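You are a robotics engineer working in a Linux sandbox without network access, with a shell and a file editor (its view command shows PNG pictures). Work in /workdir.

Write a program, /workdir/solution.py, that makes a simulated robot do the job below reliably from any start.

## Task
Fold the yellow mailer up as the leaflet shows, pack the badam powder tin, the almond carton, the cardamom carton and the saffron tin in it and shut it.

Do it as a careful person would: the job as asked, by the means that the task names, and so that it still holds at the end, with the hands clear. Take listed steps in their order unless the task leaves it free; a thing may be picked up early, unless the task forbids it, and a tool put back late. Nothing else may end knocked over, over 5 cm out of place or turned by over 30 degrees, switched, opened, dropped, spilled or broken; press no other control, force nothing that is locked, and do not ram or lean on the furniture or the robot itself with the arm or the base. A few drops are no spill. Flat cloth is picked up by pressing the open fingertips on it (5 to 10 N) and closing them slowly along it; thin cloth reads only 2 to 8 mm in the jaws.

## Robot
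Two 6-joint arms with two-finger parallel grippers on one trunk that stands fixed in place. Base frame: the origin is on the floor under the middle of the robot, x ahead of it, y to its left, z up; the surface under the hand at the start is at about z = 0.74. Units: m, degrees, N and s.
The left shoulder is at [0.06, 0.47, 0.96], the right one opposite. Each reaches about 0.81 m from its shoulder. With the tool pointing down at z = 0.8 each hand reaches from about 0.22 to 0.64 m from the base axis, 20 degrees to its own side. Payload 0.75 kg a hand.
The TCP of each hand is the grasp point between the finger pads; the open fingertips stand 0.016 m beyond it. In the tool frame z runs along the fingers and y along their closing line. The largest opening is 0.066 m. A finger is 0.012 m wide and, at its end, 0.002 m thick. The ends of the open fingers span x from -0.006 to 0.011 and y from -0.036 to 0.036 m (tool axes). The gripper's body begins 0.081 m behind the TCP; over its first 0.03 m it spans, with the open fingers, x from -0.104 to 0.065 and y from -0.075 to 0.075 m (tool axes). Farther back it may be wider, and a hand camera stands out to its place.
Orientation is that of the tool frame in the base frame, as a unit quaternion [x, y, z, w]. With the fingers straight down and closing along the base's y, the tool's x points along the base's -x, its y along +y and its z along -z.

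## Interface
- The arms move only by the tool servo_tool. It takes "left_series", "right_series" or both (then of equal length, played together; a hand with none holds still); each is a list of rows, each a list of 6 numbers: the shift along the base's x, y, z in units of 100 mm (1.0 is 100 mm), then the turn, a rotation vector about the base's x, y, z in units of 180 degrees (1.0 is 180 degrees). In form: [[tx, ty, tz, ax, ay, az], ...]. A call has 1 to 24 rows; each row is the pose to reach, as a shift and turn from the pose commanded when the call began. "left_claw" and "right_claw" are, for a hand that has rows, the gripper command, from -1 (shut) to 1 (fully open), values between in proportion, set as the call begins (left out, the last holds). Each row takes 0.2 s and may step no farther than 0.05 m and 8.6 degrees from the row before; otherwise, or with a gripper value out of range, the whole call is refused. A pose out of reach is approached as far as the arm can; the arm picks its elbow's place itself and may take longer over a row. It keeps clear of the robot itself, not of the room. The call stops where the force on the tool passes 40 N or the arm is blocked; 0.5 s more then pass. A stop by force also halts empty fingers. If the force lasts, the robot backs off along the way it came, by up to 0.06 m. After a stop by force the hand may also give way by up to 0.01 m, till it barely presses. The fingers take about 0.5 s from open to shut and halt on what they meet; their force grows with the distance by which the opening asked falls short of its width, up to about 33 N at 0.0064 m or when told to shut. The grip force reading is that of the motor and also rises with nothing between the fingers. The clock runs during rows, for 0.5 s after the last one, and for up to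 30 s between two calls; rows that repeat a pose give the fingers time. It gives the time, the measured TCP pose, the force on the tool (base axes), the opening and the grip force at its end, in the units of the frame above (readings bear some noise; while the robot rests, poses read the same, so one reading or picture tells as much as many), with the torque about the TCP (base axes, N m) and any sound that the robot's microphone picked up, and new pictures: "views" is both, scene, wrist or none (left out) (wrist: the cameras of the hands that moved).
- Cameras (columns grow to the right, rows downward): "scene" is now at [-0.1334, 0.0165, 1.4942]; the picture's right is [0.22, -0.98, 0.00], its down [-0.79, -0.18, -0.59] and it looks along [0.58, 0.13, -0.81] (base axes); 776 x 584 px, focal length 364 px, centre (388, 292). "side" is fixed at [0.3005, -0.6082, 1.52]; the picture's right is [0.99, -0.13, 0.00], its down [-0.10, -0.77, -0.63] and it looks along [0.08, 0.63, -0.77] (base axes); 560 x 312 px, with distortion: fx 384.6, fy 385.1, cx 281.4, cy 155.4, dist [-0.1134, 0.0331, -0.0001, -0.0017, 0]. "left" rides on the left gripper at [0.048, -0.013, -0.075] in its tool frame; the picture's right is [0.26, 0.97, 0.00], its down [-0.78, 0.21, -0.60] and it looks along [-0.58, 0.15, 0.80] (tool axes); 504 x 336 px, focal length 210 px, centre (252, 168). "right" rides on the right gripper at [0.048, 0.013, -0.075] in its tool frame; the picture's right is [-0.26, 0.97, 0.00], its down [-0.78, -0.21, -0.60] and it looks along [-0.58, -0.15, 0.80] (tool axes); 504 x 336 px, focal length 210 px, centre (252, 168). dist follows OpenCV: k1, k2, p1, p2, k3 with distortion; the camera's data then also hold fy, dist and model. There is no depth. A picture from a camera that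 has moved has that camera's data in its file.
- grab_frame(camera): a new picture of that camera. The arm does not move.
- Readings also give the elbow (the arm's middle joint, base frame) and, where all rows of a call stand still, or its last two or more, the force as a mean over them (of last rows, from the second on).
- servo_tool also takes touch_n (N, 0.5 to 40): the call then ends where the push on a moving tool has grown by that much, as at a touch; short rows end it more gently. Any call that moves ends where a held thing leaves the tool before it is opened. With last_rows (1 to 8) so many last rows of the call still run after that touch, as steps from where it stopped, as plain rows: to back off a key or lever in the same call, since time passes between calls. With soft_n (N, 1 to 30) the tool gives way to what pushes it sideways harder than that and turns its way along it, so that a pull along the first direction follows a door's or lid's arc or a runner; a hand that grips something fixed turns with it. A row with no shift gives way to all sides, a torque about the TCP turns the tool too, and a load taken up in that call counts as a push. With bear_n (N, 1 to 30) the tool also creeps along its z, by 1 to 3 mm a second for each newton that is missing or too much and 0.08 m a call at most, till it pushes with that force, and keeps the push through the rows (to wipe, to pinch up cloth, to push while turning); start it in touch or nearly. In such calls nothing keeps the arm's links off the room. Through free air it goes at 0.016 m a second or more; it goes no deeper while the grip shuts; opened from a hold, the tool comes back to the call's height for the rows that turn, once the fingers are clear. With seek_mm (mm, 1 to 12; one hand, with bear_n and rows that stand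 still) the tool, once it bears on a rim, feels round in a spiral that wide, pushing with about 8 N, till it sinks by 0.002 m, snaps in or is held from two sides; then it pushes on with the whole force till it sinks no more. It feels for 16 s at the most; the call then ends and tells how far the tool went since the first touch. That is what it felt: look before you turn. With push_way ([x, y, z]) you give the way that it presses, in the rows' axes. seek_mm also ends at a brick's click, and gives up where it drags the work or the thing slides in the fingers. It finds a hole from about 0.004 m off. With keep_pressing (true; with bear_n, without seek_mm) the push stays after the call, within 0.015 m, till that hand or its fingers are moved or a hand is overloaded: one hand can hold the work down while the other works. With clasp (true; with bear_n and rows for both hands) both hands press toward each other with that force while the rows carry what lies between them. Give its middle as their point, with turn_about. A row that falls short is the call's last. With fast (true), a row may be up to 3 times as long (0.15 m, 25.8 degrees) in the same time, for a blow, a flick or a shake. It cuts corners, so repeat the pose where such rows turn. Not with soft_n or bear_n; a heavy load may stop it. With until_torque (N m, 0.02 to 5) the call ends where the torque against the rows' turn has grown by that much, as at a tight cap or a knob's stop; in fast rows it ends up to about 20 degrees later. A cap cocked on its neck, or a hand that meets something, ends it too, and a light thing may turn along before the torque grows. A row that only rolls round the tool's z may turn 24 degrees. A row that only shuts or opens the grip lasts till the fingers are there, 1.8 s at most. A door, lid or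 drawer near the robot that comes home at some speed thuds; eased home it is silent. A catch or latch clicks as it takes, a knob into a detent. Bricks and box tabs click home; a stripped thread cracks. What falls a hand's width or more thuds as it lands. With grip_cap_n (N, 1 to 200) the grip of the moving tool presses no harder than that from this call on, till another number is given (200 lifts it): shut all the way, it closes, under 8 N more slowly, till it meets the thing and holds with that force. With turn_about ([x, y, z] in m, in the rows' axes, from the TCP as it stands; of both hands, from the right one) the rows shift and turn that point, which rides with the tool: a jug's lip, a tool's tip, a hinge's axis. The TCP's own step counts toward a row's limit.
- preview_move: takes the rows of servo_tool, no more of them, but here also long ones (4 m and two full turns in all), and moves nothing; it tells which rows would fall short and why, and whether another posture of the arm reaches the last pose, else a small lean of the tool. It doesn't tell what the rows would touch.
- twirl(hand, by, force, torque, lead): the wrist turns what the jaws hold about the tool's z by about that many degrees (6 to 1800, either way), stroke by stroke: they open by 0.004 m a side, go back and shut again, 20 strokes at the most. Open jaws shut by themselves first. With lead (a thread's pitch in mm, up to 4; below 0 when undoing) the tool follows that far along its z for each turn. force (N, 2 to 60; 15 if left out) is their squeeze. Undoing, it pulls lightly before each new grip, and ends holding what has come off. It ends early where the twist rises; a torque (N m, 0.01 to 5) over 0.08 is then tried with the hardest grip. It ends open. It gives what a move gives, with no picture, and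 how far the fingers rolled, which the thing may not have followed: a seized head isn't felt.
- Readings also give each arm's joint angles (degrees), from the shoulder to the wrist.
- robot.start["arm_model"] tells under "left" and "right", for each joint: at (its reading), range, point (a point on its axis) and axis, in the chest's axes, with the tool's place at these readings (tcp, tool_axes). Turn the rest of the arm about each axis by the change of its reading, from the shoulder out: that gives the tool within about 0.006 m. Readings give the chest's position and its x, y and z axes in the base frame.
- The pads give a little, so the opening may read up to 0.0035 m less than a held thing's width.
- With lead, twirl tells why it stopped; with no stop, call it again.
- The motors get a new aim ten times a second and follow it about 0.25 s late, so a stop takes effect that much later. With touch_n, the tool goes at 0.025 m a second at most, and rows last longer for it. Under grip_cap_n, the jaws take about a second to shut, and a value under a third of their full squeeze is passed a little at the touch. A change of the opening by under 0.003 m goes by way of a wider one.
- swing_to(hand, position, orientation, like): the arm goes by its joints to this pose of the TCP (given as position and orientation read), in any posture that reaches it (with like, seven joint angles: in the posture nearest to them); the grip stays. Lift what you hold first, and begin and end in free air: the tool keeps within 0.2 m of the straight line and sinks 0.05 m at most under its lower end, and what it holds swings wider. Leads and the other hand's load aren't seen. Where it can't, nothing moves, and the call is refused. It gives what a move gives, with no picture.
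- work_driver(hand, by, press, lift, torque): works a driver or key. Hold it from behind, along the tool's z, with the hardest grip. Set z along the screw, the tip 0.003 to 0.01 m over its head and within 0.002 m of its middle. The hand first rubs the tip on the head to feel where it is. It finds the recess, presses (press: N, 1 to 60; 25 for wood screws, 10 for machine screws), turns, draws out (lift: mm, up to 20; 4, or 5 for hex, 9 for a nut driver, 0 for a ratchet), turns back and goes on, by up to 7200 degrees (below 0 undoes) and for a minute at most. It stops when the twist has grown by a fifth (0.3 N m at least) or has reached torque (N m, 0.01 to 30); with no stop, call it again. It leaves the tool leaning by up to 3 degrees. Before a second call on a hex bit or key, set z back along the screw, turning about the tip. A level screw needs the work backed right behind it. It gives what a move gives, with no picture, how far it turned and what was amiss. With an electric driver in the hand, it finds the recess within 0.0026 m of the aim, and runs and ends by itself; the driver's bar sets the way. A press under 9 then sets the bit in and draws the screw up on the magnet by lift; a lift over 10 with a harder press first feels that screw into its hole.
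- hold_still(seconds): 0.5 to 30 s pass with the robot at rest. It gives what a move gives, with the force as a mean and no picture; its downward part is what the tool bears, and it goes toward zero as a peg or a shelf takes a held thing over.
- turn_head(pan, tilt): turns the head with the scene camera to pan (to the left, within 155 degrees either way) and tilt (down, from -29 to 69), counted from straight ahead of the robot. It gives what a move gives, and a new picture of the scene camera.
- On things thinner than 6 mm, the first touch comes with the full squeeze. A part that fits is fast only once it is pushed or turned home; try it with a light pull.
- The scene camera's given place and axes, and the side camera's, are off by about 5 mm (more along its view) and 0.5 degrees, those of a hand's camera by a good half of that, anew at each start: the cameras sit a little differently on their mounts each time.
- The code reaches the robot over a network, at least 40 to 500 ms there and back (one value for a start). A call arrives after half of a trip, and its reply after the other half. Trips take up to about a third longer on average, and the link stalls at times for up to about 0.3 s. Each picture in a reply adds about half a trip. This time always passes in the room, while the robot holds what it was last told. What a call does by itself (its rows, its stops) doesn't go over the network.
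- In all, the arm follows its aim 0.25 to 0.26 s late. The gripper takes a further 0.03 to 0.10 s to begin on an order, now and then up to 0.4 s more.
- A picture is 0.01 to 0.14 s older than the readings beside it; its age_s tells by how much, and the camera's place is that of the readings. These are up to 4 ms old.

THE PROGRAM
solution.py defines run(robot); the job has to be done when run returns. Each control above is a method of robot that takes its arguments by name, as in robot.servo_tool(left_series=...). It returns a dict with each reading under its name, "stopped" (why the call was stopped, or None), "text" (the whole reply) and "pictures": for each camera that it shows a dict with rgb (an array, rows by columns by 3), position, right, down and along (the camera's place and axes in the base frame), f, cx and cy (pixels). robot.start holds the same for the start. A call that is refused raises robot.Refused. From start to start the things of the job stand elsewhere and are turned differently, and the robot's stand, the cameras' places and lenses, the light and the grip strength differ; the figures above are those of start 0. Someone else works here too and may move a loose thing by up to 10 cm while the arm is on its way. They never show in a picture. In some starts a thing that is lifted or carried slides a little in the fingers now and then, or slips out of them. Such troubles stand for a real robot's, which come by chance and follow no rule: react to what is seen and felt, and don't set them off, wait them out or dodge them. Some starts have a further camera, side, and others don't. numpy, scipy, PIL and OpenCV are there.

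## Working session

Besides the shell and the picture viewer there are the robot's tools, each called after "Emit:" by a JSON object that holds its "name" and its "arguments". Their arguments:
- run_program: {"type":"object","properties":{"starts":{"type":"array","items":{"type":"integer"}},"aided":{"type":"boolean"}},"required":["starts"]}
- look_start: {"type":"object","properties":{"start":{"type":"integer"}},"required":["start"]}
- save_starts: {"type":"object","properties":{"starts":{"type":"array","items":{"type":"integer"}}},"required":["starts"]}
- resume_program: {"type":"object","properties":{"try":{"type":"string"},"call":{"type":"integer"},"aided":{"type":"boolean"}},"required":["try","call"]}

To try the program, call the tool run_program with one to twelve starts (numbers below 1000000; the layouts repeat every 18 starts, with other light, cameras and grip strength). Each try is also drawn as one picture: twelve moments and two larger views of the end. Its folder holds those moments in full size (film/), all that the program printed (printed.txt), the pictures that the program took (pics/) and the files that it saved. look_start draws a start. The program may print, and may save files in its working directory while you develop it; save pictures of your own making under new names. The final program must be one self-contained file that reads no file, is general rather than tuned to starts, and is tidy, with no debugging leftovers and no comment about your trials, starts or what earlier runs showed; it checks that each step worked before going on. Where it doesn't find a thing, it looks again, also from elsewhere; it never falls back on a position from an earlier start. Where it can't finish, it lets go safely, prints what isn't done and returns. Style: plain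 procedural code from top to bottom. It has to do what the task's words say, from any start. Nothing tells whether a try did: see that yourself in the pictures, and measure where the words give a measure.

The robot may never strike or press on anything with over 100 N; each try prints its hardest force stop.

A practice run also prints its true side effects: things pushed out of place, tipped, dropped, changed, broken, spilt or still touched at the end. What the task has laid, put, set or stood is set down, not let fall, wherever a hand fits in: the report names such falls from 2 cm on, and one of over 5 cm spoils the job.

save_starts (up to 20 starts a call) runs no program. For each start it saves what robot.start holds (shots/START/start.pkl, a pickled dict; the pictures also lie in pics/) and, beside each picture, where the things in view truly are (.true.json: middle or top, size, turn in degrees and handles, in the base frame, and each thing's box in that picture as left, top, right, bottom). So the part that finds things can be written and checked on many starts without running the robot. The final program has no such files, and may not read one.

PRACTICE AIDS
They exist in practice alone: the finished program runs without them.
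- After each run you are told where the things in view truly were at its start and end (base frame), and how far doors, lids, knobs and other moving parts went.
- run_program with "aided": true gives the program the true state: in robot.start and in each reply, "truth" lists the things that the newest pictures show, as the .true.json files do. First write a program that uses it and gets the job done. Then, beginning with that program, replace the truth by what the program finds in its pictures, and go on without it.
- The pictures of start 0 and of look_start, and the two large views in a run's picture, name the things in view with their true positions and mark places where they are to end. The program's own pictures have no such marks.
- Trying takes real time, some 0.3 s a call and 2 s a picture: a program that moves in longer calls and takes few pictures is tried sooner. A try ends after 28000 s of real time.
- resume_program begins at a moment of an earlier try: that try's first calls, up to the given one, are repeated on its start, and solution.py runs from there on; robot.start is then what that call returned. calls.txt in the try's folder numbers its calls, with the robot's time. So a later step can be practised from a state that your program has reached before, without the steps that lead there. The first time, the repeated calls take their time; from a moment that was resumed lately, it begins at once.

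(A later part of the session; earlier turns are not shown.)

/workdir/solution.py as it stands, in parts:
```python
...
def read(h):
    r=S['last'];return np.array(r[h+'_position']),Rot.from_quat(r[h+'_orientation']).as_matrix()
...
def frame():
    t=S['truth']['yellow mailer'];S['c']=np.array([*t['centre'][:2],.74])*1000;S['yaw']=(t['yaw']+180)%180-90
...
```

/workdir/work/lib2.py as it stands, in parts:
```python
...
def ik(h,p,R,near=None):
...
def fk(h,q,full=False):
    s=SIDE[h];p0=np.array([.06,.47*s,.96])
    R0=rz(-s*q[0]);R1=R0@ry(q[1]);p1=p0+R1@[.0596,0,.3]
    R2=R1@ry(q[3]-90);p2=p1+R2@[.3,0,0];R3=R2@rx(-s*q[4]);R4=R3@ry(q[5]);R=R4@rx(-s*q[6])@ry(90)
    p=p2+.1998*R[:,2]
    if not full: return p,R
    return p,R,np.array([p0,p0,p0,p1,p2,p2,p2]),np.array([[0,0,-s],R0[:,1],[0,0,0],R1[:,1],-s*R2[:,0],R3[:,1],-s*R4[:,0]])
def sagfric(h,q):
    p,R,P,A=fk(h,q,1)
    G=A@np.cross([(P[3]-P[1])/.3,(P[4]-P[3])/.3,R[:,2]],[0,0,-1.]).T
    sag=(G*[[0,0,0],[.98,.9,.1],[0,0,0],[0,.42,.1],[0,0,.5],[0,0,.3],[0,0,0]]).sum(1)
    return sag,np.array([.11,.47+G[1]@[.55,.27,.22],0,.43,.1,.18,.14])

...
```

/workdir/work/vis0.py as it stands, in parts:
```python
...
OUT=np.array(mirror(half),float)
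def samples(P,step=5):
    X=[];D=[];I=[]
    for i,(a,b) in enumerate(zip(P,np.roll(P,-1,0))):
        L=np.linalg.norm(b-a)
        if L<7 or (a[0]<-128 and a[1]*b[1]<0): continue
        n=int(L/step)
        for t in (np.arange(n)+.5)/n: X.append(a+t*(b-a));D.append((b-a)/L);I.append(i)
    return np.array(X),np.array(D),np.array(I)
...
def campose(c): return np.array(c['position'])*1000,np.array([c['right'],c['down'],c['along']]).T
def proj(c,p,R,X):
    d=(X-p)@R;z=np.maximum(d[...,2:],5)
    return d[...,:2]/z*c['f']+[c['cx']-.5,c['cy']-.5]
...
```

```bash
cd /workdir; cat > work/fit5.py <<'E'
import sys;sys.path.insert(0,'work')
from lib2 import *
from vis0 import OUT,samples,least_squares
np.set_printoptions(precision=2)
C=pickle.load(open('work/calib.pkl','rb'))
J=[0,1,3,4,5,6]
def model(h,e,x):
    r=e['r'];Rt=Rot.from_quat(r[h+'_orientation']).as_matrix();pt=np.array(r[h+'_position'])*1000
    if 'q' not in e: e['q']=ik(h,pt/1000,Rt,r[h+'_joint angles']);e['sag']=sagfric(h,e['q'])[0]
    q=e['q'].copy();q[J]+=x[:6];q+=x[15]*e['sag'];p,R,P,A=fk(h,q,1);p=p*1000+x[6:9]+x[16]*(P[3]-P[1])/.3+x[17]*(P[4]-P[3])/.3
    Rb=Rot.from_rotvec(np.radians([x[18],x[19],0])).as_matrix();p=Rb@(p-[330,0,800])+[330,0,800];R=Rb@R
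    pc=p+R@((e['p0']-pt)@Rt+x[9:12]);Rc=R@Rot.from_rotvec(np.radians(x[12:15])).as_matrix()@Rt.T@e['R0']
    return np.r_[pc-e['p'],np.degrees(Rot.from_matrix(Rc@e['R'].T).as_rotvec())],p+16*R[:,2]-pt-16*Rt[:,2]
X={}
for sg in ([3]*6+[15]*3+[3]*3+[.3]*3+[1e-3]*5,[3]*6+[15]*3+[3]*3+[.3]*3+[1,5,5,1,1]):
    for (d,h),E in C.items():
        if h=='scene': continue
        E=[e for e in E if e['i']['res']<.4]
        W=[np.linalg.cholesky(np.linalg.inv(np.linalg.inv(e['i']['H'])+np.diag([.3**2]*3+[.05**2]*3))).T for e in E]
        o=least_squares(lambda x:np.r_[np.concatenate([w@model(h,e,x)[0] for w,e in zip(W,E)]),x/sg],np.zeros(len(sg)),loss='soft_l1',x_scale=sg);x=o.x
        res=np.array([model(h,e,x)[0] for e in E if e['i']['sd'][:3].max()<1.6]);dt=np.array([model(h,e,x)[1] for e in E])
        print(d[-7:],h[0],'chi %.2f'%np.mean(abs(o.fun[:-len(sg)])),np.sqrt((res**2).mean(0))[:3],*([x[:6].round(1),x[6:9].round(1),x[9:12].round(1),'tiperr',abs(dt).max(0).round()] if sg[-1]<1 else [x[15:]]))
        X.setdefault((d,h),x)
pickle.dump(X,open('work/calibx.pkl','wb'))
P,D,I=samples(OUT);acc=[[] for _ in P]
for (d,h),E in C.items():
    for e in E:
        i=e['i']
        for j,m,s in zip(i['idx'],i['mm'],i['sca']):
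            if s>.6: acc[j].append(m)
m=np.array([np.median(a+b) if a+b else np.nan for a,b in zip(acc,[acc[np.argmin(np.linalg.norm(P-p*[1,-1],axis=1))] for p in P])])
for i in sorted(set(I)):
    if OUT[i][1]>0: v=m[I==i];print(OUT[i],OUT[i+1],v[np.unique(np.linspace(0,len(v)-1,6).round().astype(int))].round(1))
E
python3 work/fit5.py
```

```text
_start1 r chi 0.95 [1.08 0.72 0.9 ] [-0.  -0.2 -0.  -0.4 -2.3  0.1] [-8.4  3.  -2.4] [-0.9 -0.5  0.5] tiperr [ 9. 12.  4.]
_start1 l chi 0.77 [0.73 0.86 0.98] [-1.  -0.3  0.2  3.5  1.3  4.8] [ 4.6  2.1 -1. ] [-3.7  0.5  8.2] tiperr [10. 13.  9.]
start13 r chi 0.94 [0.6  0.82 1.03] [-0.8 -0.1  0.2  1.7 -1.7 -2.9] [-6.7  0.4 -0.3] [-1.5  3.  -3.5] tiperr [6. 5. 3.]
start13 l chi 0.86 [0.79 0.81 0.9 ] [-0.8 -0.2  0.2  2.2  0.3 -0.6] [ 0.6  0.1 -1.3] [-3.1  2.2  0.6] tiperr [6. 6. 3.]
start17 r chi 0.78 [0.51 0.62 0.81] [-0.8 -0.4  0.2  2.5 -0.4 -3.4] [-0.9 -0.1 -1.5] [ 0.2 -1.6  0.8] tiperr [7. 5. 5.]
start17 l chi 0.85 [0.77 0.76 1.2 ] [-0.2 -0.3  0.8 -0.6  3.2  2.2] [14.3 -3.1  0.1] [ 1.   0.8 -1.7] tiperr [16. 14.  5.]
start22 r chi 0.78 [0.68 0.71 1.19] [-0.8 -0.4  0.5  2.8  1.8  4.4] [ 8.  -1.4 -0.4] [-2.  -3.8  2.2] tiperr [ 8. 15.  7.]
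start22 l chi 0.95 [0.63 1.19 1.04] [ 0.2  0.1 -0.1 -1.  -5.7 -2.4] [-20.6  -3.   -0.8] [-2.1 -1.7 -1.3] tiperr [25. 26. 10.]
_start1 r chi 0.88 [1.05 0.75 0.9 ] [ 0.19 -1.28  0.69  0.14  0.01]
_start1 l chi 0.70 [0.7  0.88 0.92] [ 0.08 -1.2   0.21 -0.1   0.12]
start13 r chi 0.68 [0.48 0.85 0.94] [ 0.1  -1.72  0.34  0.03 -0.36]
start13 l chi 0.71 [0.7  0.95 0.8 ] [ 0.15 -0.74  0.8  -0.27 -0.39]
start17 r chi 0.69 [0.36 0.54 0.71] [ 0.15 -0.81  0.74  0.12  0.14]
start17 l chi 0.75 [0.64 0.85 1.12] [ 0.04 -1.67  0.07  0.05 -0.13]
start22 r chi 0.72 [0.61 0.78 1.07] [ 0.24 -1.44  1.56  0.26 -0.06]
start22 l chi 0.89 [0.43 1.22 0.85] [ 0.25 -1.66  1.3   0.05  0.25]
[-129.   12.] [-129.  104.] [-0.1 -0.1 -0.1 -0.  -0.2 -0.3]
[-126.  106.] [-124.  143.] [ 0.7  0.6  0.5  0.3  0.2 -0. ]
[-124.  143.] [-111.  166.] [-0.5 -0.4 -0.3 -0.2 -0. ]
[-111.  166.] [-70. 166.] [ 0.1  0.1  0.1  0.1  0.2 -0.5]
[-62.5 178. ] [-60.  238.5] [ 0.4  0.3  0.3  0.1  0.1 -0. ]
[-60.  238.5] [-47.  238.5] [-0.3 -0.3]
[-46. 241.] [-24. 241.] [ 0.1 -0.   0.1  0.2]
[-23.  238.5] [ 23.  238.5] [-0.2 -0.2 -0.2 -0.2 -0.2  0. ]
[ 24. 241.] [ 46. 241.] [ 0.  -0.1  0.   0.1]
[ 47.  238.5] [ 60.  238.5] [-0.1 -0.1]
[ 60.  238.5] [ 62.5 178. ] [0.  0.1 0.1 0.2 0.3 0.2]
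[ 70. 166.] [111. 166.] [-0.4  0.3  0.3  0.3  0.3  0.3]
[111. 166.] [124. 143.] [ 0.1 -0.  -0.2 -0.3 -0.5]
[124. 143.] [126. 106.] [-0.   0.1  0.1  0.3  0.2  0.3]
[133. 105.] [141. 118.] [-0.4 -0.2 -0.2]
[141. 118.] [160. 133.] [-0.1  0.7  0.9  0.9]
[160. 133.] [186. 150.] [ 0.8  0.9  0.7  0.5 -0.  -0.4]
[186. 150.] [234. 150.] [-0.1  0.2  0.2  0.2  0.2  0.1]
[234. 150.] [252.  97.] [-0.6 -0.3 -0.2 -0.1  0.  -0. ]
[252.  97.] [259.  97.] [0.2]
[260.  92.] [295.  92.] [ 0.7 -0.1 -0.2 -0.2 -0.2 -0.2]
[295.  92.] [305.   89.3] [-0.2 -0.3]
[305.   89.3] [312.3  82. ] [ 0.  -0.2]
[312.3  82. ] [315.  72.] [0.1 0. ]
[315.  72.] [315. -72.] [0.  0.1 0.  0.  0.1 0. ]
```

```bash
cd /workdir; cat > work/fit6.py <<'E'
import sys;sys.path.insert(0,'work')
from vis0 import *
X=pickle.load(open('work/calibx.pkl','rb'));ims=[]
for d in sorted(glob.glob('runs/016_*')):
    L=pickle.load(open(d+'/log.pkl','rb'))
    for h in('left','right'):
        x=X[d,h];rs=[l['r'] for l in L if h in (l['r'].get('pictures') or {})][:-2]
        im=np.max([r['pictures'][h]['rgb'] for r in rs],0);r=rs[3];c=r['pictures'][h]
        p0,R0=campose(c);Rt=Rot.from_quat(r[h+'_orientation']).as_matrix();pt=np.array(r[h+'_position'])*1000
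        p=(p0-pt)@Rt+x[9:12];R=Rot.from_rotvec(np.radians(x[12:15])).as_matrix()@Rt.T@R0;w=r[h+'_gripper_width']*500
        print(d,h,(p0-pt)@Rt,(Rt.T@R0)[:,2].round(2).tolist(),c['f'],c['rgb'].shape,w,c.get('dist'))
        o=proj(c,p,R,np.array([0,0,8.])).round().astype(int)-[110,50]
        v=cv2.resize(im[o[1]:o[1]+100,o[0]:o[0]+220],None,fx=3,fy=3,interpolation=cv2.INTER_CUBIC);v=(255*(v/255)**.6).astype(np.uint8)
        for q in proj(c,p,R,np.array([[a,s*(w+b),16.] for a in(-5.5,5.5) for s in(-1,1) for b in (0,2.5)])): cv2.circle(v,tuple(np.round((q-o)*3+1).astype(int)),2,(255,0,0),-1)
        ims.append(v[::-1,::-1,::-1])
cv2.imwrite('work/a.png',np.vstack([np.hstack(ims[i:i+2]) for i in range(0,8,2)]))
E
python3 work/fit6.py
```

```text
runs/016_start1 left [ 48.  -12.7 -73.8] [-0.58, 0.15, 0.8] 210.0 (336, 504, 3) 33.050000000000004 None
runs/016_start1 right [ 48.3  12.7 -74.1] [-0.58, -0.15, 0.8] 210.0 (336, 504, 3) 32.95 None
runs/016_start13 left [ 48.1 -12.9 -73.7] [-0.58, 0.15, 0.8] 210.0 (336, 504, 3) 32.95 None
runs/016_start13 right [ 47.9  12.8 -73.6] [-0.58, -0.15, 0.8] 210.0 (336, 504, 3) 33.15 None
runs/016_start17 left [ 48.  -12.9 -73.8] [-0.58, 0.15, 0.8] 210.0 (336, 504, 3) 33.099999999999994 None
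runs/016_start17 right [ 48.6  12.4 -73.1] [-0.58, -0.15, 0.8] 210.0 (336, 504, 3) 32.95 None
runs/016_start22 left [ 48.1 -12.6 -73.3] [-0.58, 0.15, 0.8] 210.0 (336, 504, 3) 33.0 None
runs/016_start22 right [ 48.   13.4 -73.6] [-0.58, -0.15, 0.8] 210.0 (336, 504, 3) 32.95 None
```

View /workdir/work/a.png

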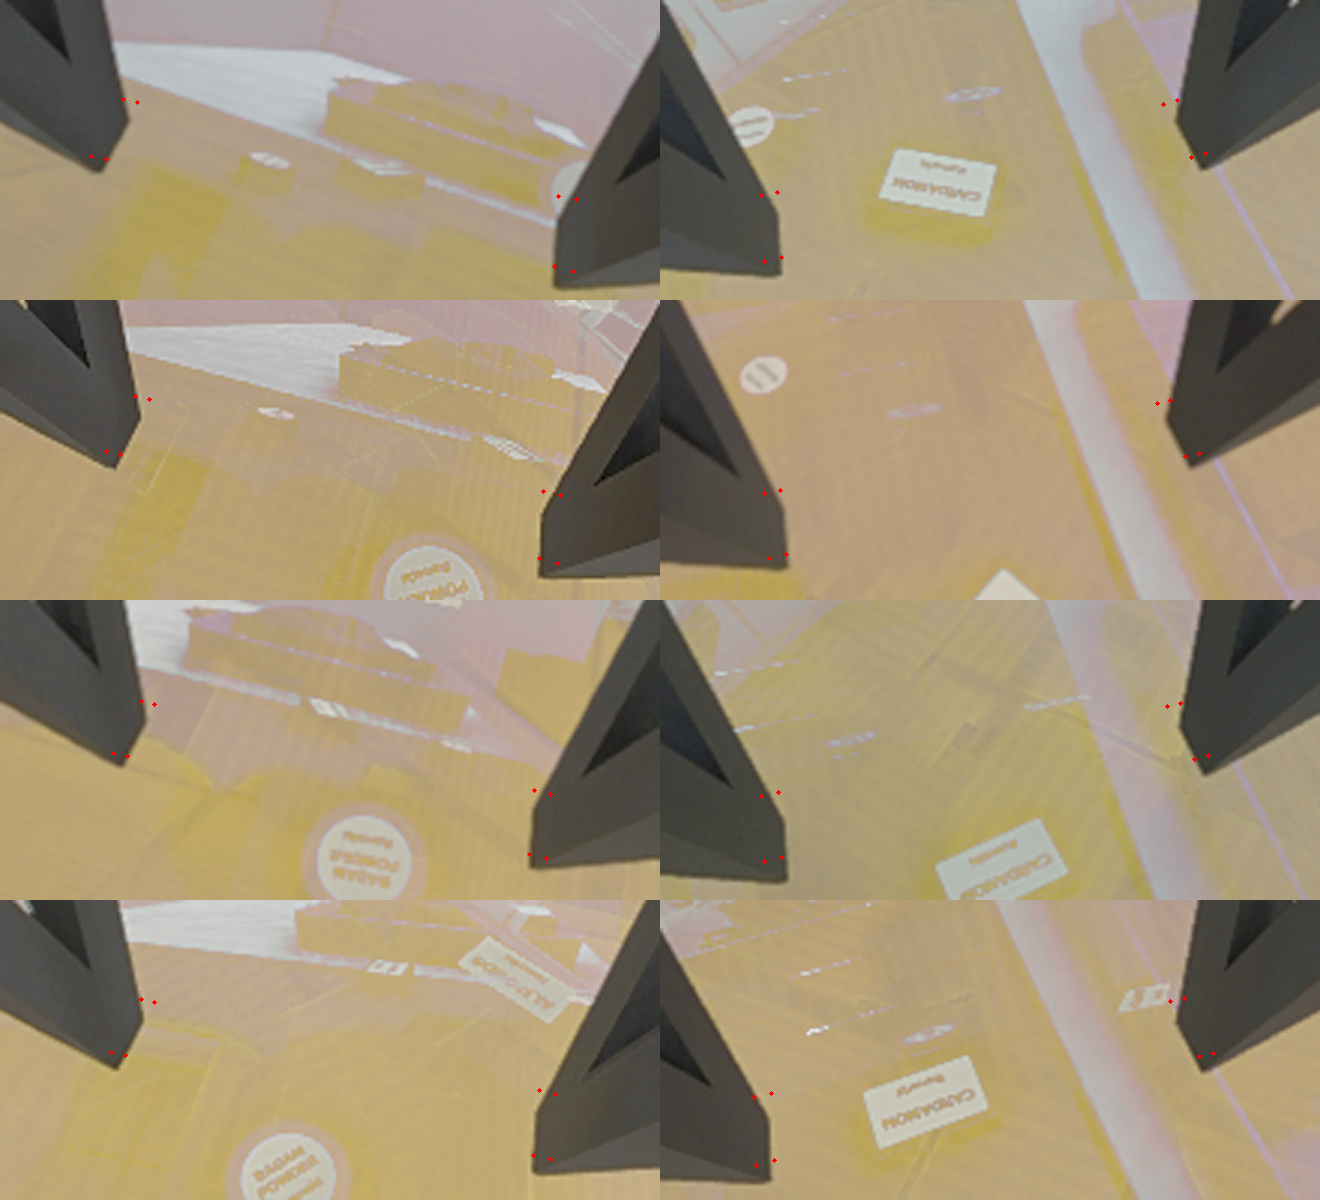

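```bash
cd /workdir
cat > work/fit7.py <<'E'
import sys,glob;sys.path.insert(0,'work')
from lib2 import *
from scipy.optimize import least_squares
np.set_printoptions(precision=3)
for d in sorted(glob.glob('runs/016_*'))+glob.glob('runs/011*'):
  L=pickle.load(open(d+'/log.pkl','rb'))
  for h in SIDE:
    D=[]
    for l in L:
        r=l['r']
        if h+'_position' not in r or 'state' not in l: continue
        Rt=Rot.from_quat(r[h+'_orientation']).as_matrix();q=ik(h,r[h+'_position'],Rt,r[h+'_joint angles'])
        qc=ik(h,*l['state']['cmd'][h],q);p,R,P,A=fk(h,q,1)
        tau=-(np.cross(A,p-P)@r[h+'_wrist_force']+A@r[h+'_moment'])
        G=A@np.cross([(P[3]-P[1])/.3,(P[4]-P[3])/.3,R[:,2],R[:,0]],[0,0,-1.]).T
        D.append((qc-q,tau,G,q-l['state']['q'][h],l['state']['play'][h],h in (r.get('pictures') or {})))
    print(d,h,len(D))
    for j,cols in ((0,[]),(1,[0,1,2]),(3,[1,2]),(4,[2,3]),(5,[2,3]),(6,[3])):
        A=np.array([[np.radians(e[j]),*G[j,cols],1] for e,t,G,*_ in D]);b=np.array([t[j] for e,t,*_ in D]);x=np.linalg.lstsq(A,b,rcond=None)[0]
        er=np.array([(x_[3][j],x_[4][j],x_[1][j]) for x_ in D if x_[5]])
        if d[-2:] in('13','22'): print(' ',j,x.round(2),'res %.2f'%np.std(A@x-b),'track %.2f %.2f byplay %.2f  tau/play %.2f'%(er[:,0].mean(),er[:,0].std(),(er[:,0]*er[:,1]).mean(),(er[:,2]*er[:,1]).mean()))
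        else: print(round(x[0],1),end=' ')
E
python3 work/fit7.py
```

```text
runs/016_start1 left 51
34.9 1.7 263.0 11.4 -124.0 2.7 runs/016_start1 right 51
70.9 -12.8 338.8 -23.3 -151.0 0.5 runs/016_start13 left 51
  0 [64.91  0.13] res 0.57 track 0.07 0.21 byplay -0.12  tau/play 0.53
  1 [-10.53  -0.78  -5.18   1.92   3.99] res 0.80 track -0.19 0.29 byplay -0.17  tau/play -0.39
  3 [330.22   2.85   3.06  -0.39] res 1.62 track 0.14 0.38 byplay -0.09  tau/play 4.14
  4 [ 6.76 -1.12 -0.   -0.1 ] res 0.19 track -0.17 0.27 byplay -0.05  tau/play 0.14
  5 [-154.96    4.19   -0.78   -0.18] res 1.34 track -0.15 0.29 byplay -0.13  tau/play -2.08
  6 [ 2.75 -0.08  0.  ] res 0.04 track 0.16 0.39 byplay -0.14  tau/play 0.00
runs/016_start13 right 51
  0 [62.78 -0.06] res 0.46 track 0.00 0.18 byplay -0.04  tau/play 0.27
  1 [ 7.65 -0.11 -0.88  3.6   0.51] res 0.59 track -0.13 0.21 byplay -0.13  tau/play 0.12
  3 [228.15  11.24   7.62  -7.83] res 1.85 track 0.03 0.44 byplay 0.05  tau/play 3.17
  4 [25.32  0.17 -0.17 -0.05] res 0.20 track -0.02 0.28 byplay 0.04  tau/play 0.04
  5 [-122.51    4.71   -0.21   -0.03] res 1.18 track -0.07 0.32 byplay -0.13  tau/play -1.36
  6 [ 2.25 -0.08 -0.01] res 0.04 track -0.07 0.36 byplay -0.10  tau/play 0.01
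runs/016_start17 left 50
19.4 -5.6 381.2 13.8 -90.8 0.8 runs/016_start17 right 50
84.0 1.4 345.0 6.5 -230.3 0.3 runs/016_start22 left 51
  0 [150.09  -0.13] res 0.46 track -0.06 0.32 byplay -0.12  tau/play 0.54
  1 [12.94 -0.76 -3.7   2.18  3.14] res 0.68 track -0.19 0.32 byplay -0.14  tau/play -0.01
  3 [294.03   6.11   3.25  -2.96] res 1.55 track 0.09 0.30 byplay -0.05  tau/play 2.99
  4 [29.83 -0.09  0.24 -0.04] res 0.22 track -0.17 0.34 byplay 0.08  tau/play 0.03
  5 [-145.94    2.4    -1.93   -0.27] res 1.11 track -0.15 0.30 byplay -0.12  tau/play -1.67
  6 [ 5.02 -0.09 -0.  ] res 0.04 track 0.07 0.28 byplay -0.09  tau/play 0.00
runs/016_start22 right 51
  0 [68.59 -0.01] res 0.45 track 0.04 0.13 byplay -0.06  tau/play 0.29
  1 [ 5.94 -0.83 -3.44  1.96  3.  ] res 0.57 track -0.01 0.27 byplay -0.08  tau/play 0.06
  3 [287.45   6.44   2.18  -3.88] res 1.48 track 0.06 0.32 byplay -0.05  tau/play 3.01
  4 [13.91 -0.29  0.13 -0.02] res 0.20 track -0.07 0.21 byplay -0.08  tau/play 0.07
  5 [-96.23   3.9   -0.77  -0.23] res 1.27 track -0.15 0.29 byplay -0.15  tau/play -1.40
  6 [-1.62 -0.07 -0.02] res 0.03 track 0.10 0.30 byplay -0.12  tau/play 0.00
runs/011_start1 left 22
120.4 -26443.9 216.8 -9.9 -267.5 0.0 runs/011_start1 right 22
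34.6 57.1 242.9 -8.1 31.3 1.1 
```

```bash
cd /workdir; cat > work/fit7.py <<'E'
import sys,glob;sys.path.insert(0,'work')
from lib2 import *
from scipy.optimize import least_squares
np.set_printoptions(precision=2)
J=[0,1,3,4,5,6];sets=[]
for d in sorted(glob.glob('runs/016_*')):
  L=pickle.load(open(d+'/log.pkl','rb'))
  for h in SIDE:
    D=[]
    for l in L[:-1]:
        r=l['r']
        if h not in (r.get('pictures') or {}): continue
        Rt=Rot.from_quat(r[h+'_orientation']).as_matrix();q=ik(h,r[h+'_position'],Rt,r[h+'_joint angles'])
        qc=ik(h,*l['state']['cmd'][h],q);p,R,P,A=fk(h,q,1)
        G=A@np.cross([(P[3]-P[1])/.3,(P[4]-P[3])/.3,R[:,2],R[:,0]],[0,0,-1.]).T
        Jq=np.r_[np.cross(A,p-P).T*1000*np.pi/180,A.T][:,J]
        Ji=np.linalg.inv(Jq);Ji[:,3:]=Ji[:,3:]@R
        D.append(((q-qc)[J],G[J],l['state']['play'][h][J],Ji,Jq,(q-r[h+'_joint angles'])[J]))
    sets.append([np.array(a) for a in zip(*D)])
print('ik-joint reading',np.vstack([s[5] for s in sets]).mean(0),np.vstack([s[5] for s in sets]).std(0))
def f(x,per):
    m=np.r_[x[0],1,x[1:3]];c=x[3:9];f0=x[9:15];f1=x[15:21];out=[]
    for i,(e,G,pl,Ji,Jq,_) in enumerate(sets):
        y=x[21+i*13:34+i*13];sag=(G@m)*c
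        out.append(e-(sag-pl*(f0+f1*abs(sag))*(1+per*y[6:12]))*(1+per*y[12])-Ji@y[:6])
    return out
for per in(0,1):
    o=least_squares(lambda x:np.r_[np.vstack(f(x,per)).ravel()/.15,x[21:]/np.tile([3,3,3,.4,.4,.4]+[.2]*7,8),x[:21]*.5],np.r_[np.ones(21)*.3,np.zeros(13*8)],loss='soft_l1');x=o.x
    print(x[:3],x[3:9],x[9:15],x[15:21]);r=f(x,per);print('res',np.vstack(r).std(0),'cart',np.vstack([np.einsum('nij,nj->ni',s[4],a) for s,a in zip(sets,r)]).std(0))
print(x[21:].reshape(8,13))
E
python3 work/fit7.py; python3 - <<'E'
import pickle
r=pickle.load(open('/workdir/runs/016_start1/log.pkl','rb'))[5]['r'];print(r['left_position'],r['left_orientation'],r['left_joint angles'],{k:v for k,v in r['pictures']['left'].items() if k!='rgb'})
E
```

```text
ik-joint reading [ 0.   -0.02  0.01 -0.02 -0.01  0.06] [0.04 0.05 0.07 0.09 0.09 0.1 ]
[ 2.08  0.33 -0.08] [ 0.    0.63  0.25  1.19 -0.12 -0.12] [0.15 0.13 0.22 0.13 0.31 0.19] [ 0.    0.71  0.35 -0.05 -0.15 -0.8 ]
res [0.18 0.21 0.27 0.22 0.21 0.26] cart [1.31 1.01 1.38 0.17 0.2  0.14]
[ 2.12  0.41 -0.09] [-0.    0.62  0.23  0.97 -0.11 -0.11] [0.16 0.22 0.22 0.13 0.31 0.2 ] [ 0.    0.65  0.37 -0.03 -0.16 -0.76]
res [0.18 0.21 0.26 0.21 0.21 0.26] cart [1.3  0.98 1.29 0.16 0.19 0.14]
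[[-0.69  0.49  0.99 -0.21  0.1  -0.02 -0.15  0.03  0.01 -0.04 -0.18 -0.    0.  ]
 [ 0.38  0.57  0.32  0.19 -0.03  0.03 -0.15 -0.05  0.25 -0.09  0.13 -0.1   0.  ]
 [-0.39  0.44  0.88 -0.17  0.03 -0.03  0.11 -0.03 -0.06  0.03  0.01  0.04  0.01]
 [ 0.22 -0.1   0.02  0.01  0.2   0.03  0.01  0.06 -0.02 -0.11  0.03  0.08 -0.07]
 [ 0.24  0.13  1.44 -0.16  0.06  0.    0.01  0.04  0.01  0.1  -0.06 -0.03  0.02]
 [ 0.54  0.16  0.84  0.02  0.02  0.12 -0.   -0.04 -0.03  0.01 -0.01 -0.22  0.01]
 [ 0.48  0.16  0.74 -0.1  -0.23 -0.    0.08  0.02 -0.05 -0.15  0.    0.09  0.02]
 [ 0.02  0.37  0.27  0.14  0.02  0.   -0.01 -0.04 -0.09  0.2   0.    0.02  0.02]]
[0.3314, -0.0228, 0.9047] [-0.002, 0.985, -0.172, 0.0] [57.5, 33.7, 0.0, 72.5, 12.4, 57.4, 52.4] {'position': array([ 0.2828, -0.0097,  0.9784]), 'right': array([-0.2592,  0.9083, -0.3282]), 'down': array([0.7745, 0.3986, 0.4913]), 'along': array([ 0.5771, -0.1269, -0.8068]), 'f': 210.0, 'cx': 252.0, 'cy': 168.0, 'age_s': 0.035}
```

```bash
cd /workdir; mkdir -p src; cat > src/a_arm.py <<'E'
import cv2
import numpy as np
from scipy.optimize import least_squares
from scipy.spatial.transform import Rotation

SIDE = {'left': 1, 'right': -1}
OTHER = {'left': 'right', 'right': 'left'}
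TABLE = 740.0
UPPER_ARM, FOREARM, HAND = np.array([59.6, 0, 300]), 300.0, 199.8
TIP = np.array([2.5, 0, 16])
DOWN = np.diag([-1.0, 1, -1])
arm = {'left': {}, 'right': {}}
now = {}


class Failed(Exception):
    pass


def turn(vector):
    return cv2.Rodrigues(np.radians(np.asarray(vector, float)))[0]


def rx(a):
    return turn([a, 0, 0])


def ry(a):
    return turn([0, a, 0])


def rz(a):
    return turn([0, 0, a])


def turn_vector(R):
    return np.degrees(Rotation.from_matrix(R).as_rotvec())


def forward(hand, q):
    """TCP place and axes at the six joint angles, with each joint's point and axis."""
    s = SIDE[hand]
    shoulder = np.array([60, 470 * s, 960])
    R0 = rz(-s * q[0])
    R1 = R0 @ ry(q[1])
    R2 = R1 @ ry(q[2] - 90)
    R3 = R2 @ rx(-s * q[3])
    R = R3 @ ry(q[4]) @ rx(-s * q[5]) @ ry(90)
    elbow = shoulder + R1 @ UPPER_ARM
    wrist = elbow + FOREARM * R2[:, 0]
    points = np.array([shoulder, shoulder, elbow, wrist, wrist, wrist])
    axes = np.array([[0, 0, -s], R0[:, 1], R0[:, 1], -s * R2[:, 0], R3[:, 1], -s * R[:, 2]])
    return wrist + HAND * R[:, 2], R, points, axes


def inverse(hand, p, R):
    """Joint angles for a TCP pose, or None beyond the arm's reach."""
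    s = SIDE[hand]
    w = p - HAND * R[:, 2] - [60, 470 * s, 960]
    d, upper = np.linalg.norm(w), np.linalg.norm(UPPER_ARM)
    if d > upper + FOREARM - 1:
        return None
    heading = np.degrees(np.arctan2(w[1], w[0]))
    rise = np.degrees(np.arcsin(w[2] / d))
    a = np.degrees(np.arccos((upper ** 2 + d * d - FOREARM ** 2) / (2 * upper * d)))
    b = np.degrees(np.arccos((FOREARM ** 2 + d * d - upper ** 2) / (2 * FOREARM * d)))
    lift = 90 - rise - a - np.degrees(np.arctan2(UPPER_ARM[0], UPPER_ARM[2]))
    rest = (rz(heading) @ ry(b - rise)).T @ R @ ry(-90)
    roll, pitch, spin = Rotation.from_matrix(rest).as_euler('XYX', degrees=True)
    return np.array([-s * heading, lift, 90 + b - rise - lift, -s * roll, pitch, -s * spin])


def sag_and_friction(hand, q):
    """Degrees by which each joint droops under the arm's weight, and by which it sticks."""
    _, R, points, axes = forward(hand, q)
    lever = 2.1 * (points[2] - points[1]) / 300 + (points[3] - points[2]) / 300 + 0.35 * R[:, 2]
    sag = axes @ np.cross(lever, [0, 0, -1]) * [0, 0.63, 0.25, 1.1, 0.2, 0]
    return sag, [0.15, 0.13, 0.25, 0.13, 0.25, 0.17] + np.array([0, 0.7, 0.35, 0, 0, 0]) * abs(sag)


def true_tool(hand, q, errors=None):
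    """Where the TCP really is at these joint readings."""
    errors = arm[hand]['errors'] if errors is None else errors
    p, R = forward(hand, q + errors[:6])[:2]
    return p + errors[6:9], R


def axes_of(pose):
    """A pose is the fingertips' x, y, z, the lean of the fingers along x and y, and the yaw."""
    return turn([pose[4], -pose[3], 0]) @ rz(pose[5]) @ DOWN


def joints_for(hand, pose):
    R, errors = axes_of(pose), arm[hand]['errors']
    q = inverse(hand, pose[:3] - R @ TIP - errors[6:9], R)
    if q is None:
        return None
    q = q - errors[:6]
    return q if max(abs(q[3]), abs(q[5])) < 173 and 8 < q[4] < 125 and q[1] < 70 else None


def read_joints(hand):
    reply = now['reply']
    R = Rotation.from_quat(reply[hand + '_orientation']).as_matrix()
    q = np.delete(reply[hand + '_joint angles'], 2)
    fine = inverse(hand, 1000 * np.array(reply[hand + '_position']), R)
    return fine if fine is not None and abs(fine - q).max() < 0.5 else q


def read_pose(hand):
    p, R = true_tool(hand, read_joints(hand))
    z = R[:, 2]
    lean = z[:2] / max(np.hypot(*z[:2]), 1e-9) * np.degrees(np.arccos(min(-z[2], 1)))
    level = turn([lean[1], -lean[0], 0]).T @ R @ DOWN
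    near = arm[hand]['pose'][5]
    yaw = (np.degrees(np.arctan2(level[1, 0], level[0, 0])) - near + 180) % 360 - 180 + near
    return np.r_[p + R @ TIP, lean, yaw]


def opening(hand):
    return 1000 * now['reply'][hand + '_gripper_width']


def take_over(hand, droop=0):
    """Carry on from where the arm is."""
    q = read_joints(hand)
    arm[hand].update(pose=read_pose(hand), q=q, sent=forward(hand, q - droop)[:2])


def rows_through(paths, step, swing):
    """Commands that take the hands through their waypoints together, with sag and friction made up for."""
    rows = {hand: [] for hand in paths}
    for i in range(1, max(map(len, paths.values()))):
        legs = {hand: path[[min(i - 1, len(path) - 1), min(i, len(path) - 1)]] for hand, path in paths.items()}
        n = max(max(np.linalg.norm((b - a)[:3]) / step, np.linalg.norm((b - a)[3:]) / swing) for a, b in legs.values())
        for hand, (a, b) in legs.items():
            for pose in np.linspace(a, b, int(n) + 2)[1:]:
                q = joints_for(hand, pose)
                if q is None:
                    raise Failed(f'the {hand} hand cannot reach {pose.round()}')
                last = rows[hand][-1] if rows[hand] else arm[hand]
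                play = np.clip(last['play'] + (q - last['q']) / 0.15, -1, 1)
                sag, friction = sag_and_friction(hand, q)
                rows[hand].append(dict(pose=pose, q=q, play=play, sent=forward(hand, q - sag + friction * play)[:2]))
    return rows


def move(paths, step=35, swing=6, dwell=0, grip=None, views=None, **options):
    """Take the hands through their waypoints; grip maps a hand to its opening in mm. False if stopped."""
    rows = rows_through({hand: np.vstack([arm[hand]['pose'], path]) for hand, path in paths.items()}, step, swing)
    count = len(next(iter(rows.values()))) + dwell
    for part in np.array_split(np.arange(count), (count + 23) // 24):
        call = dict(options, views=views) if views and part[-1] == count - 1 else dict(options)
        for hand in rows:
            p0, R0 = arm[hand]['sent']
            mine = [rows[hand][min(i, count - dwell - 1)] for i in part]
            call[hand + '_series'] = [np.r_[(row['sent'][0] - p0) / 100, turn_vector(row['sent'][1] @ R0.T) / 180].tolist() for row in mine]
            if grip and hand in grip:
                call[hand + '_claw'] = float(np.clip(grip[hand] / 33 - 1, -1, 1))
            arm[hand].update(mine[-1])
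        reply = ask('servo_tool', **call)
        if reply['stopped'] or any('out of reach' in key for key in reply):
            for hand in rows:
                take_over(hand)
            return False
    return True


def ask(control, **arguments):
    reply = getattr(now['robot'], control)(**arguments)
    if 'clock' in reply:
        now['reply'] = reply
    return reply


def begin(robot):
    now.update(robot=robot, reply=robot.start)
    for hand in SIDE:
        arm[hand].update(errors=np.zeros(15), play=np.zeros(6), pose=np.zeros(6))
        take_over(hand, np.array([0, 1.0, 0.45, 0, 0, 0]))


E
cat > src/dev.py <<'E'
import pickle,glob,copy,time,traceback
np.set_printoptions(precision=1,suppress=True,linewidth=200)
LOG=[];TRUTH={};N=[0];_ask=ask;TAG=['']
def note(r):
    for t in r.get('truth') or []: TRUTH[t['name'].replace('yellow mailer ','')]=dict(t,n=N[0])
def snap(): return copy.deepcopy(dict(arm=arm,now={k:v for k,v in now.items() if k not in('robot','reply')},box=box))
def ask(control,**a):
    if LOG and LOG[-1]['n']==N[0]: LOG[-1].setdefault('after',snap())
    r=_ask(control,**a);N[0]+=1;note(r)
    for k in r:
        if not k.startswith(('left_','right_','chest','head','clock','stopped','text','pictures','truth','arm_model','stops so')) and 'joints allow' not in k: print(N[0],k,r[k])
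    if r.get('stopped'): print(N[0],'STOP',r['stopped'][:90])
    LOG.append(dict(n=N[0],state=snap(),tag=TAG[0],r={k:v for k,v in r.items() if k!='arm_model'}))
    return r
def mark(t):
    TAG[0]=t;print('MARK',N[0],t)
    if LOG: LOG[-1]['state']=snap()
def restore(robot,run,n):
    L=pickle.load(open(glob.glob(f'/workdir/runs/{run}*/log.pkl')[0],'rb'))
    for l in L:
        if l['n']<=n: N[0]=l['n'];note(l['r']);LOG.append(dict(l,r={k:v for k,v in l['r'].items() if k!='pictures'}));st=l['state']
    arm.update(copy.deepcopy(st['arm']));now.update(copy.deepcopy(st['now']),robot=robot,reply=robot.start);box.update(copy.deepcopy(st['box']))
def tframe():
    A=[0];t=TRUTH['yellow mailer'];Bq=[complex(*t['centre'][:2])*1000]
    for n,uv in {'left outer wall':108.2j,'right outer wall':-108.2j,'back wall':66.5,'front wall':-66.5}.items():
        if n in TRUTH and TRUTH[n]['n']==t['n']: A.append(uv);Bq.append(complex(*TRUTH[n]['pivot'][:2])*1000)
    A=np.array(A);Bq=np.array(Bq);r=((Bq-Bq.mean())*np.conj(A-A.mean())).sum()+3000*np.exp(1j*np.radians((t['yaw']+180)%180-90));r/=abs(r);c=Bq.mean()-r*A.mean()
    box.update(x=c.real,y=c.imag,yaw=np.degrees(np.angle(r)))
def ang(n): return TRUTH[n]['now']
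def angles(tag=''):
    t=TRUTH['yellow mailer']
    print(' ',N[0],tag,'box',*[round(v*1000) for v in t['centre']],round(t['yaw']+90),t['tilt'],' '.join(''.join(w[0] for w in n.split())+':%.0f'%t['now']+('?' if t['n']!=N[0] else '') for n,t in sorted(TRUTH.items()) if abs(t.get('now',0))>1.9))
def show(h,tag=''):
    r=now['reply'];print(N[0],tag,h[0],in_box(arm[h]['pose']).round(),'off',in_box(read_pose(h))-in_box(arm[h]['pose']),'F',np.round(r[h+'_wrist_force']),'w %.1f'%opening(h))
def run(robot):
    try: main(robot)
    except Failed as e: print('ERR',e)
    except Exception: print(traceback.format_exc()[-600:])
    finally: pickle.dump(LOG,open('log.pkl','wb'))
E
cat > src/b_flat.py <<'E'
CARD = 2.8
HALF_OUTLINE = [(-129, 12), (-129, 104), (-126.7, 106), (-124, 142.5), (-111, 166.2), (-70, 166.2), (-66.5, 167), (-66.5, 171.3),
                (-62.8, 172), (-62.8, 178), (-60, 238.3), (-47, 238.3), (-46, 241), (-24, 241), (-23, 238.3)]
HALF_OUTLINE += [(-u, v) for u, v in HALF_OUTLINE[:1:-1]]
HALF_OUTLINE += [(129, 104), (133.3, 105), (141, 117.7), (160, 134.3), (186, 150), (233.5, 150), (252, 97), (259, 97), (260, 92), (295, 92),
                 (305, 89.2), (312.2, 82), (315, 72)]
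OUTLINE = np.array(HALF_OUTLINE + [(u, -v) for u, v in HALF_OUTLINE[::-1]])
ERROR_SPREAD = np.array([1, 0.5, 0.5, 3.5, 3.5, 3.5, 12, 4, 2, 3, 3, 4, 0.3, 0.3, 0.3])
box = {}


def at(u, v, w, lean_u=0, lean_v=0, yaw=0):
    """A pose given in the mailer's frame."""
    R = rz(box['yaw'])
    return np.r_[R @ [u, v, w] + [box['x'], box['y'], TABLE], R[:2, :2] @ [lean_u, lean_v], yaw + box['yaw']]


def on(hand, u, v, w, lean_u=0, lean_v=0, yaw=0):
    """A pose in the mailer's frame as written for the left side, mirrored for the right."""
    s = SIDE[hand]
    return at(u, s * v, w, lean_u, s * lean_v, s * yaw)


def in_box(point):
    return (point[..., :3] - [box['x'], box['y'], TABLE]) @ rz(box['yaw'])


def shifted(camera, change):
    return dict(camera, p=camera['p'] + change[:3], R=turn(change[3:]) @ camera['R'])


def view_of(name, reply):
    """A picture with the camera's place as given; of a hand's camera, also its mount and the joints."""
    picture = reply['pictures'][name]
    camera = dict(name=name, rgb=picture['rgb'], f=picture['f'], centre=np.array([picture['cx'], picture['cy']]) - 0.5,
                  p=1000 * np.array(picture['position']), R=np.array([picture['right'], picture['down'], picture['along']]).T)
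    if name in SIDE:
        q = read_joints(name)
        p, R = forward(name, q)[:2]
        camera.update(q=q, mount=((camera['p'] - p) @ R, R.T @ camera['R']))
        return mounted(camera, arm[name]['errors'])
    return shifted(camera, now.get('head error', np.zeros(6)))


def mounted(camera, errors):
    p, R = true_tool(camera['name'], camera['q'], errors)
    return dict(camera, p=p + R @ (camera['mount'][0] + errors[9:12]), R=R @ turn(errors[12:]) @ camera['mount'][1])


def project(camera, points):
    d = (points - camera['p']) @ camera['R']
    return d[..., :2] / np.maximum(d[..., 2:], 5) * camera['f'] + camera['centre']


def sample(image, pixels):
    pixels = np.asarray(pixels, np.float32)
    return cv2.remap(image, pixels[..., 0], pixels[..., 1], cv2.INTER_LINEAR)


def along_edges(corners, spacing):
    """Points along an open polygon's longer edges, with their directions."""
    points, directions = [], []
    for a, b in zip(corners[:-1], corners[1:]):
        length = np.linalg.norm(b - a)
        n = max(int(length / spacing), 1) if length > 7.2 else 0
        points += [a + (i + 0.5) / n * (b - a) for i in range(n)]
        directions += [(b - a) / length] * n
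    return np.array(points), np.array(directions)


def fit_camera(camera, reaches, stiffness):
    """Move a camera till the flat blank's outline lies on the edges between card and table."""
    flat, direction = along_edges(np.c_[OUTLINE, 0 * OUTLINE[:, 0]], 5)
    foot = flat @ rz(box['yaw']).T + [box['x'], box['y'], TABLE]
    direction = direction @ rz(box['yaw']).T
    rgb = camera['rgb'].astype(np.float32)
    light = rgb.sum(2) + 20
    warm = rgb[..., 0] - rgb[..., 2]
    green = cv2.GaussianBlur((rgb[..., 1] - rgb[..., 0]) / light, (0, 0), 1)
    total = np.zeros(6)
    for reach in reaches:
        moved = shifted(camera, total)
        pixel = project(moved, foot)
        normal = (project(moved, foot + direction) - pixel)[:, ::-1] * [1, -1]
        normal /= np.linalg.norm(normal, axis=1, keepdims=True)
        upper = ((project(moved, foot + [0, 0, CARD]) - pixel) * normal).sum(1) > 0
        edge = foot + np.outer(upper, [0, 0, CARD])
        pixel = project(moved, edge)
        k = np.arange(-reach - 3, reach + 3.1, 0.5)
        line = pixel[:, None] + normal[:, None] * k[:, None]
        yellow, level = sample(warm / light, line), sample(warm, line)
        fall = level[:, 4:-8] - level[:, 8:-4]
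        score = fall * ((yellow[:, :-12] > 0.12) & (yellow[:, 12:] < 0.05) & (sample(green, line)[:, 12:] > 0.025))
        best = score.argmax(1)
        good = (score.max(1) > 4) & ((foot - moved['p']) @ moved['R'][:, 2] > 30)
        weight = np.maximum(fall, 0) ** 2 * (abs(np.arange(fall.shape[1]) - best[:, None]) <= 4)
        found = pixel + normal * ((weight * k[6:-6]).sum(1) / (weight.sum(1) + 1e-9))[:, None]
        hold = np.maximum(stiffness, np.repeat([reach / 10 if reach > 10 else 0, 0], 3))

        def misfit(change):
            return np.r_[((project(shifted(camera, change), edge) - found) * normal).sum(1)[good], change * hold]

        fit = least_squares(misfit, total, loss='cauchy', f_scale=reach / 6)
        total = fit.x
    return total, fit.jac.T @ fit.jac, int((abs(fit.fun[:-6]) < 0.7).sum()), int(good.sum())


def fit_arm(hand, sightings):
    """The joint offsets, shift of the arm and error of the camera's mount that explain the sightings."""
    def misfit(errors):
        parts = [errors / ERROR_SPREAD]
        for seen, weight in sightings:
            model = mounted(seen, errors)
            parts.append(weight @ np.r_[model['p'] - seen['p'], turn_vector(model['R'] @ seen['R'].T)])
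        return np.concatenate(parts)

    fit = least_squares(misfit, arm[hand]['errors'], loss='soft_l1', x_scale=ERROR_SPREAD)
    arm[hand]['errors'] = fit.x
    return np.mean(abs(fit.fun[15:]))


def parked(hand):
    return np.array([330, 330 * SIDE[hand], 950, 0, 0, 0])


def calibrate():
    stations = [(0, 200, 110, 0, 0, -90), (0, 150, 70, 0, 0, -45), (-60, 130, 70, 0, 0, 0), (0, 130, 60, 0, -40, 0), (-20, 150, 70, 25, 0, 0),
                (60, 130, 70, 0, -45, -90), (150, 130, 70, -20, -20, -90), (100, 150, 70, 0, 0, -135), (60, 140, 70, 0, -20, -180),
                (-70, 150, 60, 20, 0, -90)]
    sightings = {hand: [] for hand in SIDE}
    for station in stations:
        move({hand: on(hand, *station) for hand in SIDE}, dwell=1, views='wrist', grip=dict(left=66, right=66))
        for hand in SIDE:
            camera = view_of(hand, now['reply'])
            change, information, close, found = fit_camera(camera, (40, 30, 20, 12, 8, 5, 4, 4), 0.05)
            if close > 40 and close > 0.6 * found:
                spread = np.linalg.inv(information) + np.diag(np.repeat([0.3, 0.05], 3) ** 2)
                sightings[hand].append((shifted(camera, change), np.linalg.cholesky(np.linalg.inv(spread)).T))
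                chi = fit_arm(hand, sightings[hand])
    for hand in SIDE:
        print(hand, len(sightings[hand]), round(fit_arm(hand, sightings[hand]), 2), arm[hand]['errors'][:12])


E
cat > work/mk.sh <<'E'
#!/bin/bash
# usage: work/mk.sh < main.py  : builds a development solution.py from src/
cd /workdir; cat src/[a-z]_*.py src/dev.py - > solution.py; python3 -c "import ast;ast.parse(open('solution.py').read())"
E
chmod +x work/mk.sh; work/mk.sh <<'E'
def main(robot):
    begin(robot);note(robot.start)
    move({h:parked(h) for h in SIDE},views='scene');tframe();calibrate()
    move({h:on(h,0,150,100,0,-20,0) for h in SIDE},grip=dict(left=0,right=0),views='scene');mark('cal')
    for h,P in (('left',(0,60,0,-30,0)),('right',(-40,150,0,0,0)),('right',(200,60,0,-30,-90))):
        f=lambda w:on(h,*P[:2],w+2.8,*P[2:])
        move({h:[f(60),f(12)]})
        for w in (6,4,2,0,-2,-4,-6,-8):
            if not move({h:f(w)},step=2,dwell=1): break
            show(h)
            if abs(now['reply'][h+'_wrist_force'][2])>26: break
        angles();move({h:[f(60),on(h,0,150,100,0,-20,0)]});show(h);angles()
E
```

```text
(no output)
```

Emit:
{"name": "run_program", "arguments": {"starts": [1], "aided": true}}

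```text
start 1: the program ran to its end; ended at 49 s after 22 calls; force stops 0; side effects: gift box is still touched; picture: runs/017_start1/film.png
truly, at the start (base frame, m): yellow mailer middle [0.33, -0.029, 0.741], turned -90.0 degrees; badam powder tin middle [0.447, 0.238, 0.753], turned -17.0 degrees; yellow mailer inside top [0.334, -0.029, 0.743], turned -90.0 degrees; almond carton middle [0.295, 0.334, 0.75], turned -36.0 degrees; cardamom carton middle [0.445, -0.321, 0.749], turned 63.0 degrees; saffron tin middle [0.508, -0.227, 0.748], turned -90.0 degrees; yellow mailer left inner wall middle [0.331, 0.18, 0.741], turned to 0.0 degrees (shut 90.0, open 0.0); yellow mailer left wall top middle [0.331, 0.146, 0.741], turned to 0.0 degrees (shut 90.0, open 0.0); yellow mailer left outer wall middle [0.331, 0.111, 0.741], turned to 0.0 degrees (shut 90.0, open 0.0); yellow mailer left back ear middle [0.428, 0.105, 0.741], turned to 0.0 degrees (shut 90.0, open 0.0); yellow mailer right outer wall middle [0.33, -0.169, 0.741], turned to 0.0 degrees (shut 90.0, open 0.0); yellow mailer right wall top middle [0.33, -0.204, 0.741], turned to 0.0 degrees (shut 90.0, open 0.0); yellow mailer left front ear middle [0.234, 0.106, 0.741], turned to -0.0 degrees (shut 90.0, open 0.0); yellow mailer right front ear middle [0.233, -0.164, 0.741], turned to -0.0 degrees (shut 90.0, open 0.0); yellow mailer left lid wing middle [0.527, 0.091, 0.741], turned to 0.0 degrees (shut 90.0, open 0.0); yellow mailer right inner wall middle [0.33, -0.238, 0.741], turned to 0.0 degrees (shut 90.0, open 0.0)
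truly, at the end (base frame, m): yellow mailer middle [0.331, -0.03, 0.741], turned -90.0 degrees; badam powder tin middle [0.447, 0.238, 0.753], turned -17.0 degrees; yellow mailer inside top [0.335, -0.03, 0.743], turned -90.0 degrees; almond carton middle [0.295, 0.334, 0.75], turned -36.0 degrees; cardamom carton middle [0.445, -0.321, 0.749], turned 63.0 degrees; saffron tin middle [0.508, -0.227, 0.748], turned -90.0 degrees; yellow mailer left outer wall middle [0.331, 0.11, 0.742], turned to 0.0 degrees (shut 90.0, open 0.0); yellow mailer left wall top middle [0.331, 0.145, 0.742], turned to -0.0 degrees (shut 90.0, open 0.0); yellow mailer right outer wall middle [0.331, -0.17, 0.742], turned to 0.0 degrees (shut 90.0, open 0.0); yellow mailer right wall top middle [0.331, -0.205, 0.742], turned to -0.0 degrees (shut 90.0, open 0.0); yellow mailer back wall middle [0.429, -0.03, 0.741], turned to 0.0 degrees (shut 90.0, open 0.0); yellow mailer left back ear middle [0.428, 0.104, 0.742], turned to 0.0 degrees (shut 90.0, open 0.0); yellow mailer front wall middle [0.233, -0.03, 0.742], turned to 0.0 degrees (shut 90.0, open 0.0); yellow mailer left front ear middle [0.235, 0.105, 0.742], turned to 0.0 degrees (shut 90.0, open 0.0); yellow mailer right inner wall middle [0.331, -0.239, 0.742], turned to -0.0 degrees (shut 90.0, open 0.0); yellow mailer left inner wall middle [0.332, 0.179, 0.742], turned to -0.0 degrees (shut 90.0, open 0.0)
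truly, parts that move: yellow mailer left inner wall turns from 90 (shut) to 0 (open) degrees: 0 at the start, 0 to 0 on the way, -0 at the end; yellow mailer left wall top turns from 90 (shut) to 0 (open) degrees: 0 at the start, 0 to 0 on the way, -0 at the end; yellow mailer left outer wall turns from 90 (shut) to 0 (open) degrees: 0 at the start, 0 to 0 on the way, 0 at the end; yellow mailer left back ear turns from 90 (shut) to 0 (open) degrees: 0 at the start, 0 to 0 on the way, 0 at the end; yellow mailer right outer wall turns from 90 (shut) to 0 (open) degrees: 0 at the start, 0 to 0 on the way, 0 at the end; yellow mailer right wall top turns from 90 (shut) to 0 (open) degrees: 0 at the start, 0 to 0 on the way, -0 at the end; yellow mailer left front ear turns from 90 (shut) to 0 (open) degrees: -0 at the start, -0 to -0 on the way, 0 at the end; yellow mailer right front ear turns from 90 (shut) to 0 (open) degrees: -0 at the start, -0 to -0 on the way, -0 at the end
left 10 0.71 [-0.9 -0.1 -0.   3.5  1.2  4.8  4.9  3.6  0.1 -3.6  0.6  8.5]
right 10 0.61 [-0.   0.1 -0.3 -0.4 -2.3  0.2 -9.5  1.8 -0.9 -1.1 -0.7  1.4]
MARK 12 cal
14  l [-0. 60.  9.] off [ 0.1 -1.3 -0.1] F [-6.  8.  5.] w 0.1
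15  l [-0. 60.  7.] off [ 1.  -2.7  0.8] F [-3.  5.  6.] w 0.1
16  l [-0. 60.  5.] off [ 0.9 -3.1  2.5] F [-4.  5.  5.] w 0.1
17  l [-0. 60.  3.] off [ 0.6 -3.6  1.7] F [-6.  7.  6.] w 0.1
18  l [-0. 60.  1.] off [ 0.6 -3.4  2.3] F [-6.  8.  6.] w 0.1
19  l [-0. 60. -1.] off [ 1.1 -4.4  4.1] F [-4.  4.  6.] w 0.1
20  l [-0. 60. -3.] off [ 1.6 -4.9  6. ] F [-6.  7.  9.] w 0.1
21  l [-0. 60. -5.] off [ 1.9 -5.4  7.9] F [-8.  9. 12.] w 0.1
  21  box 331 -30 741 0 0 
h,0,150,100,0,-20,0)]});show(h);angles()
             ~~~~^^^^^^^^^^^^^^^^^^^^^^^^^^^^^^^^^^^^^
  File "solution.py", line 161, in move
    reply = ask('servo_tool', **call)
  File "solution.py", line 334, in ask
    r=_ask(control,**a);N[0]+=1;note(r)
  File "solution.py", line 170, in ask
    reply = getattr(now['robot'], control)(**arguments)
           ~~~~~~~~~~~~^^
Refused: row 1 steps farther than a row can; nothing moved
```

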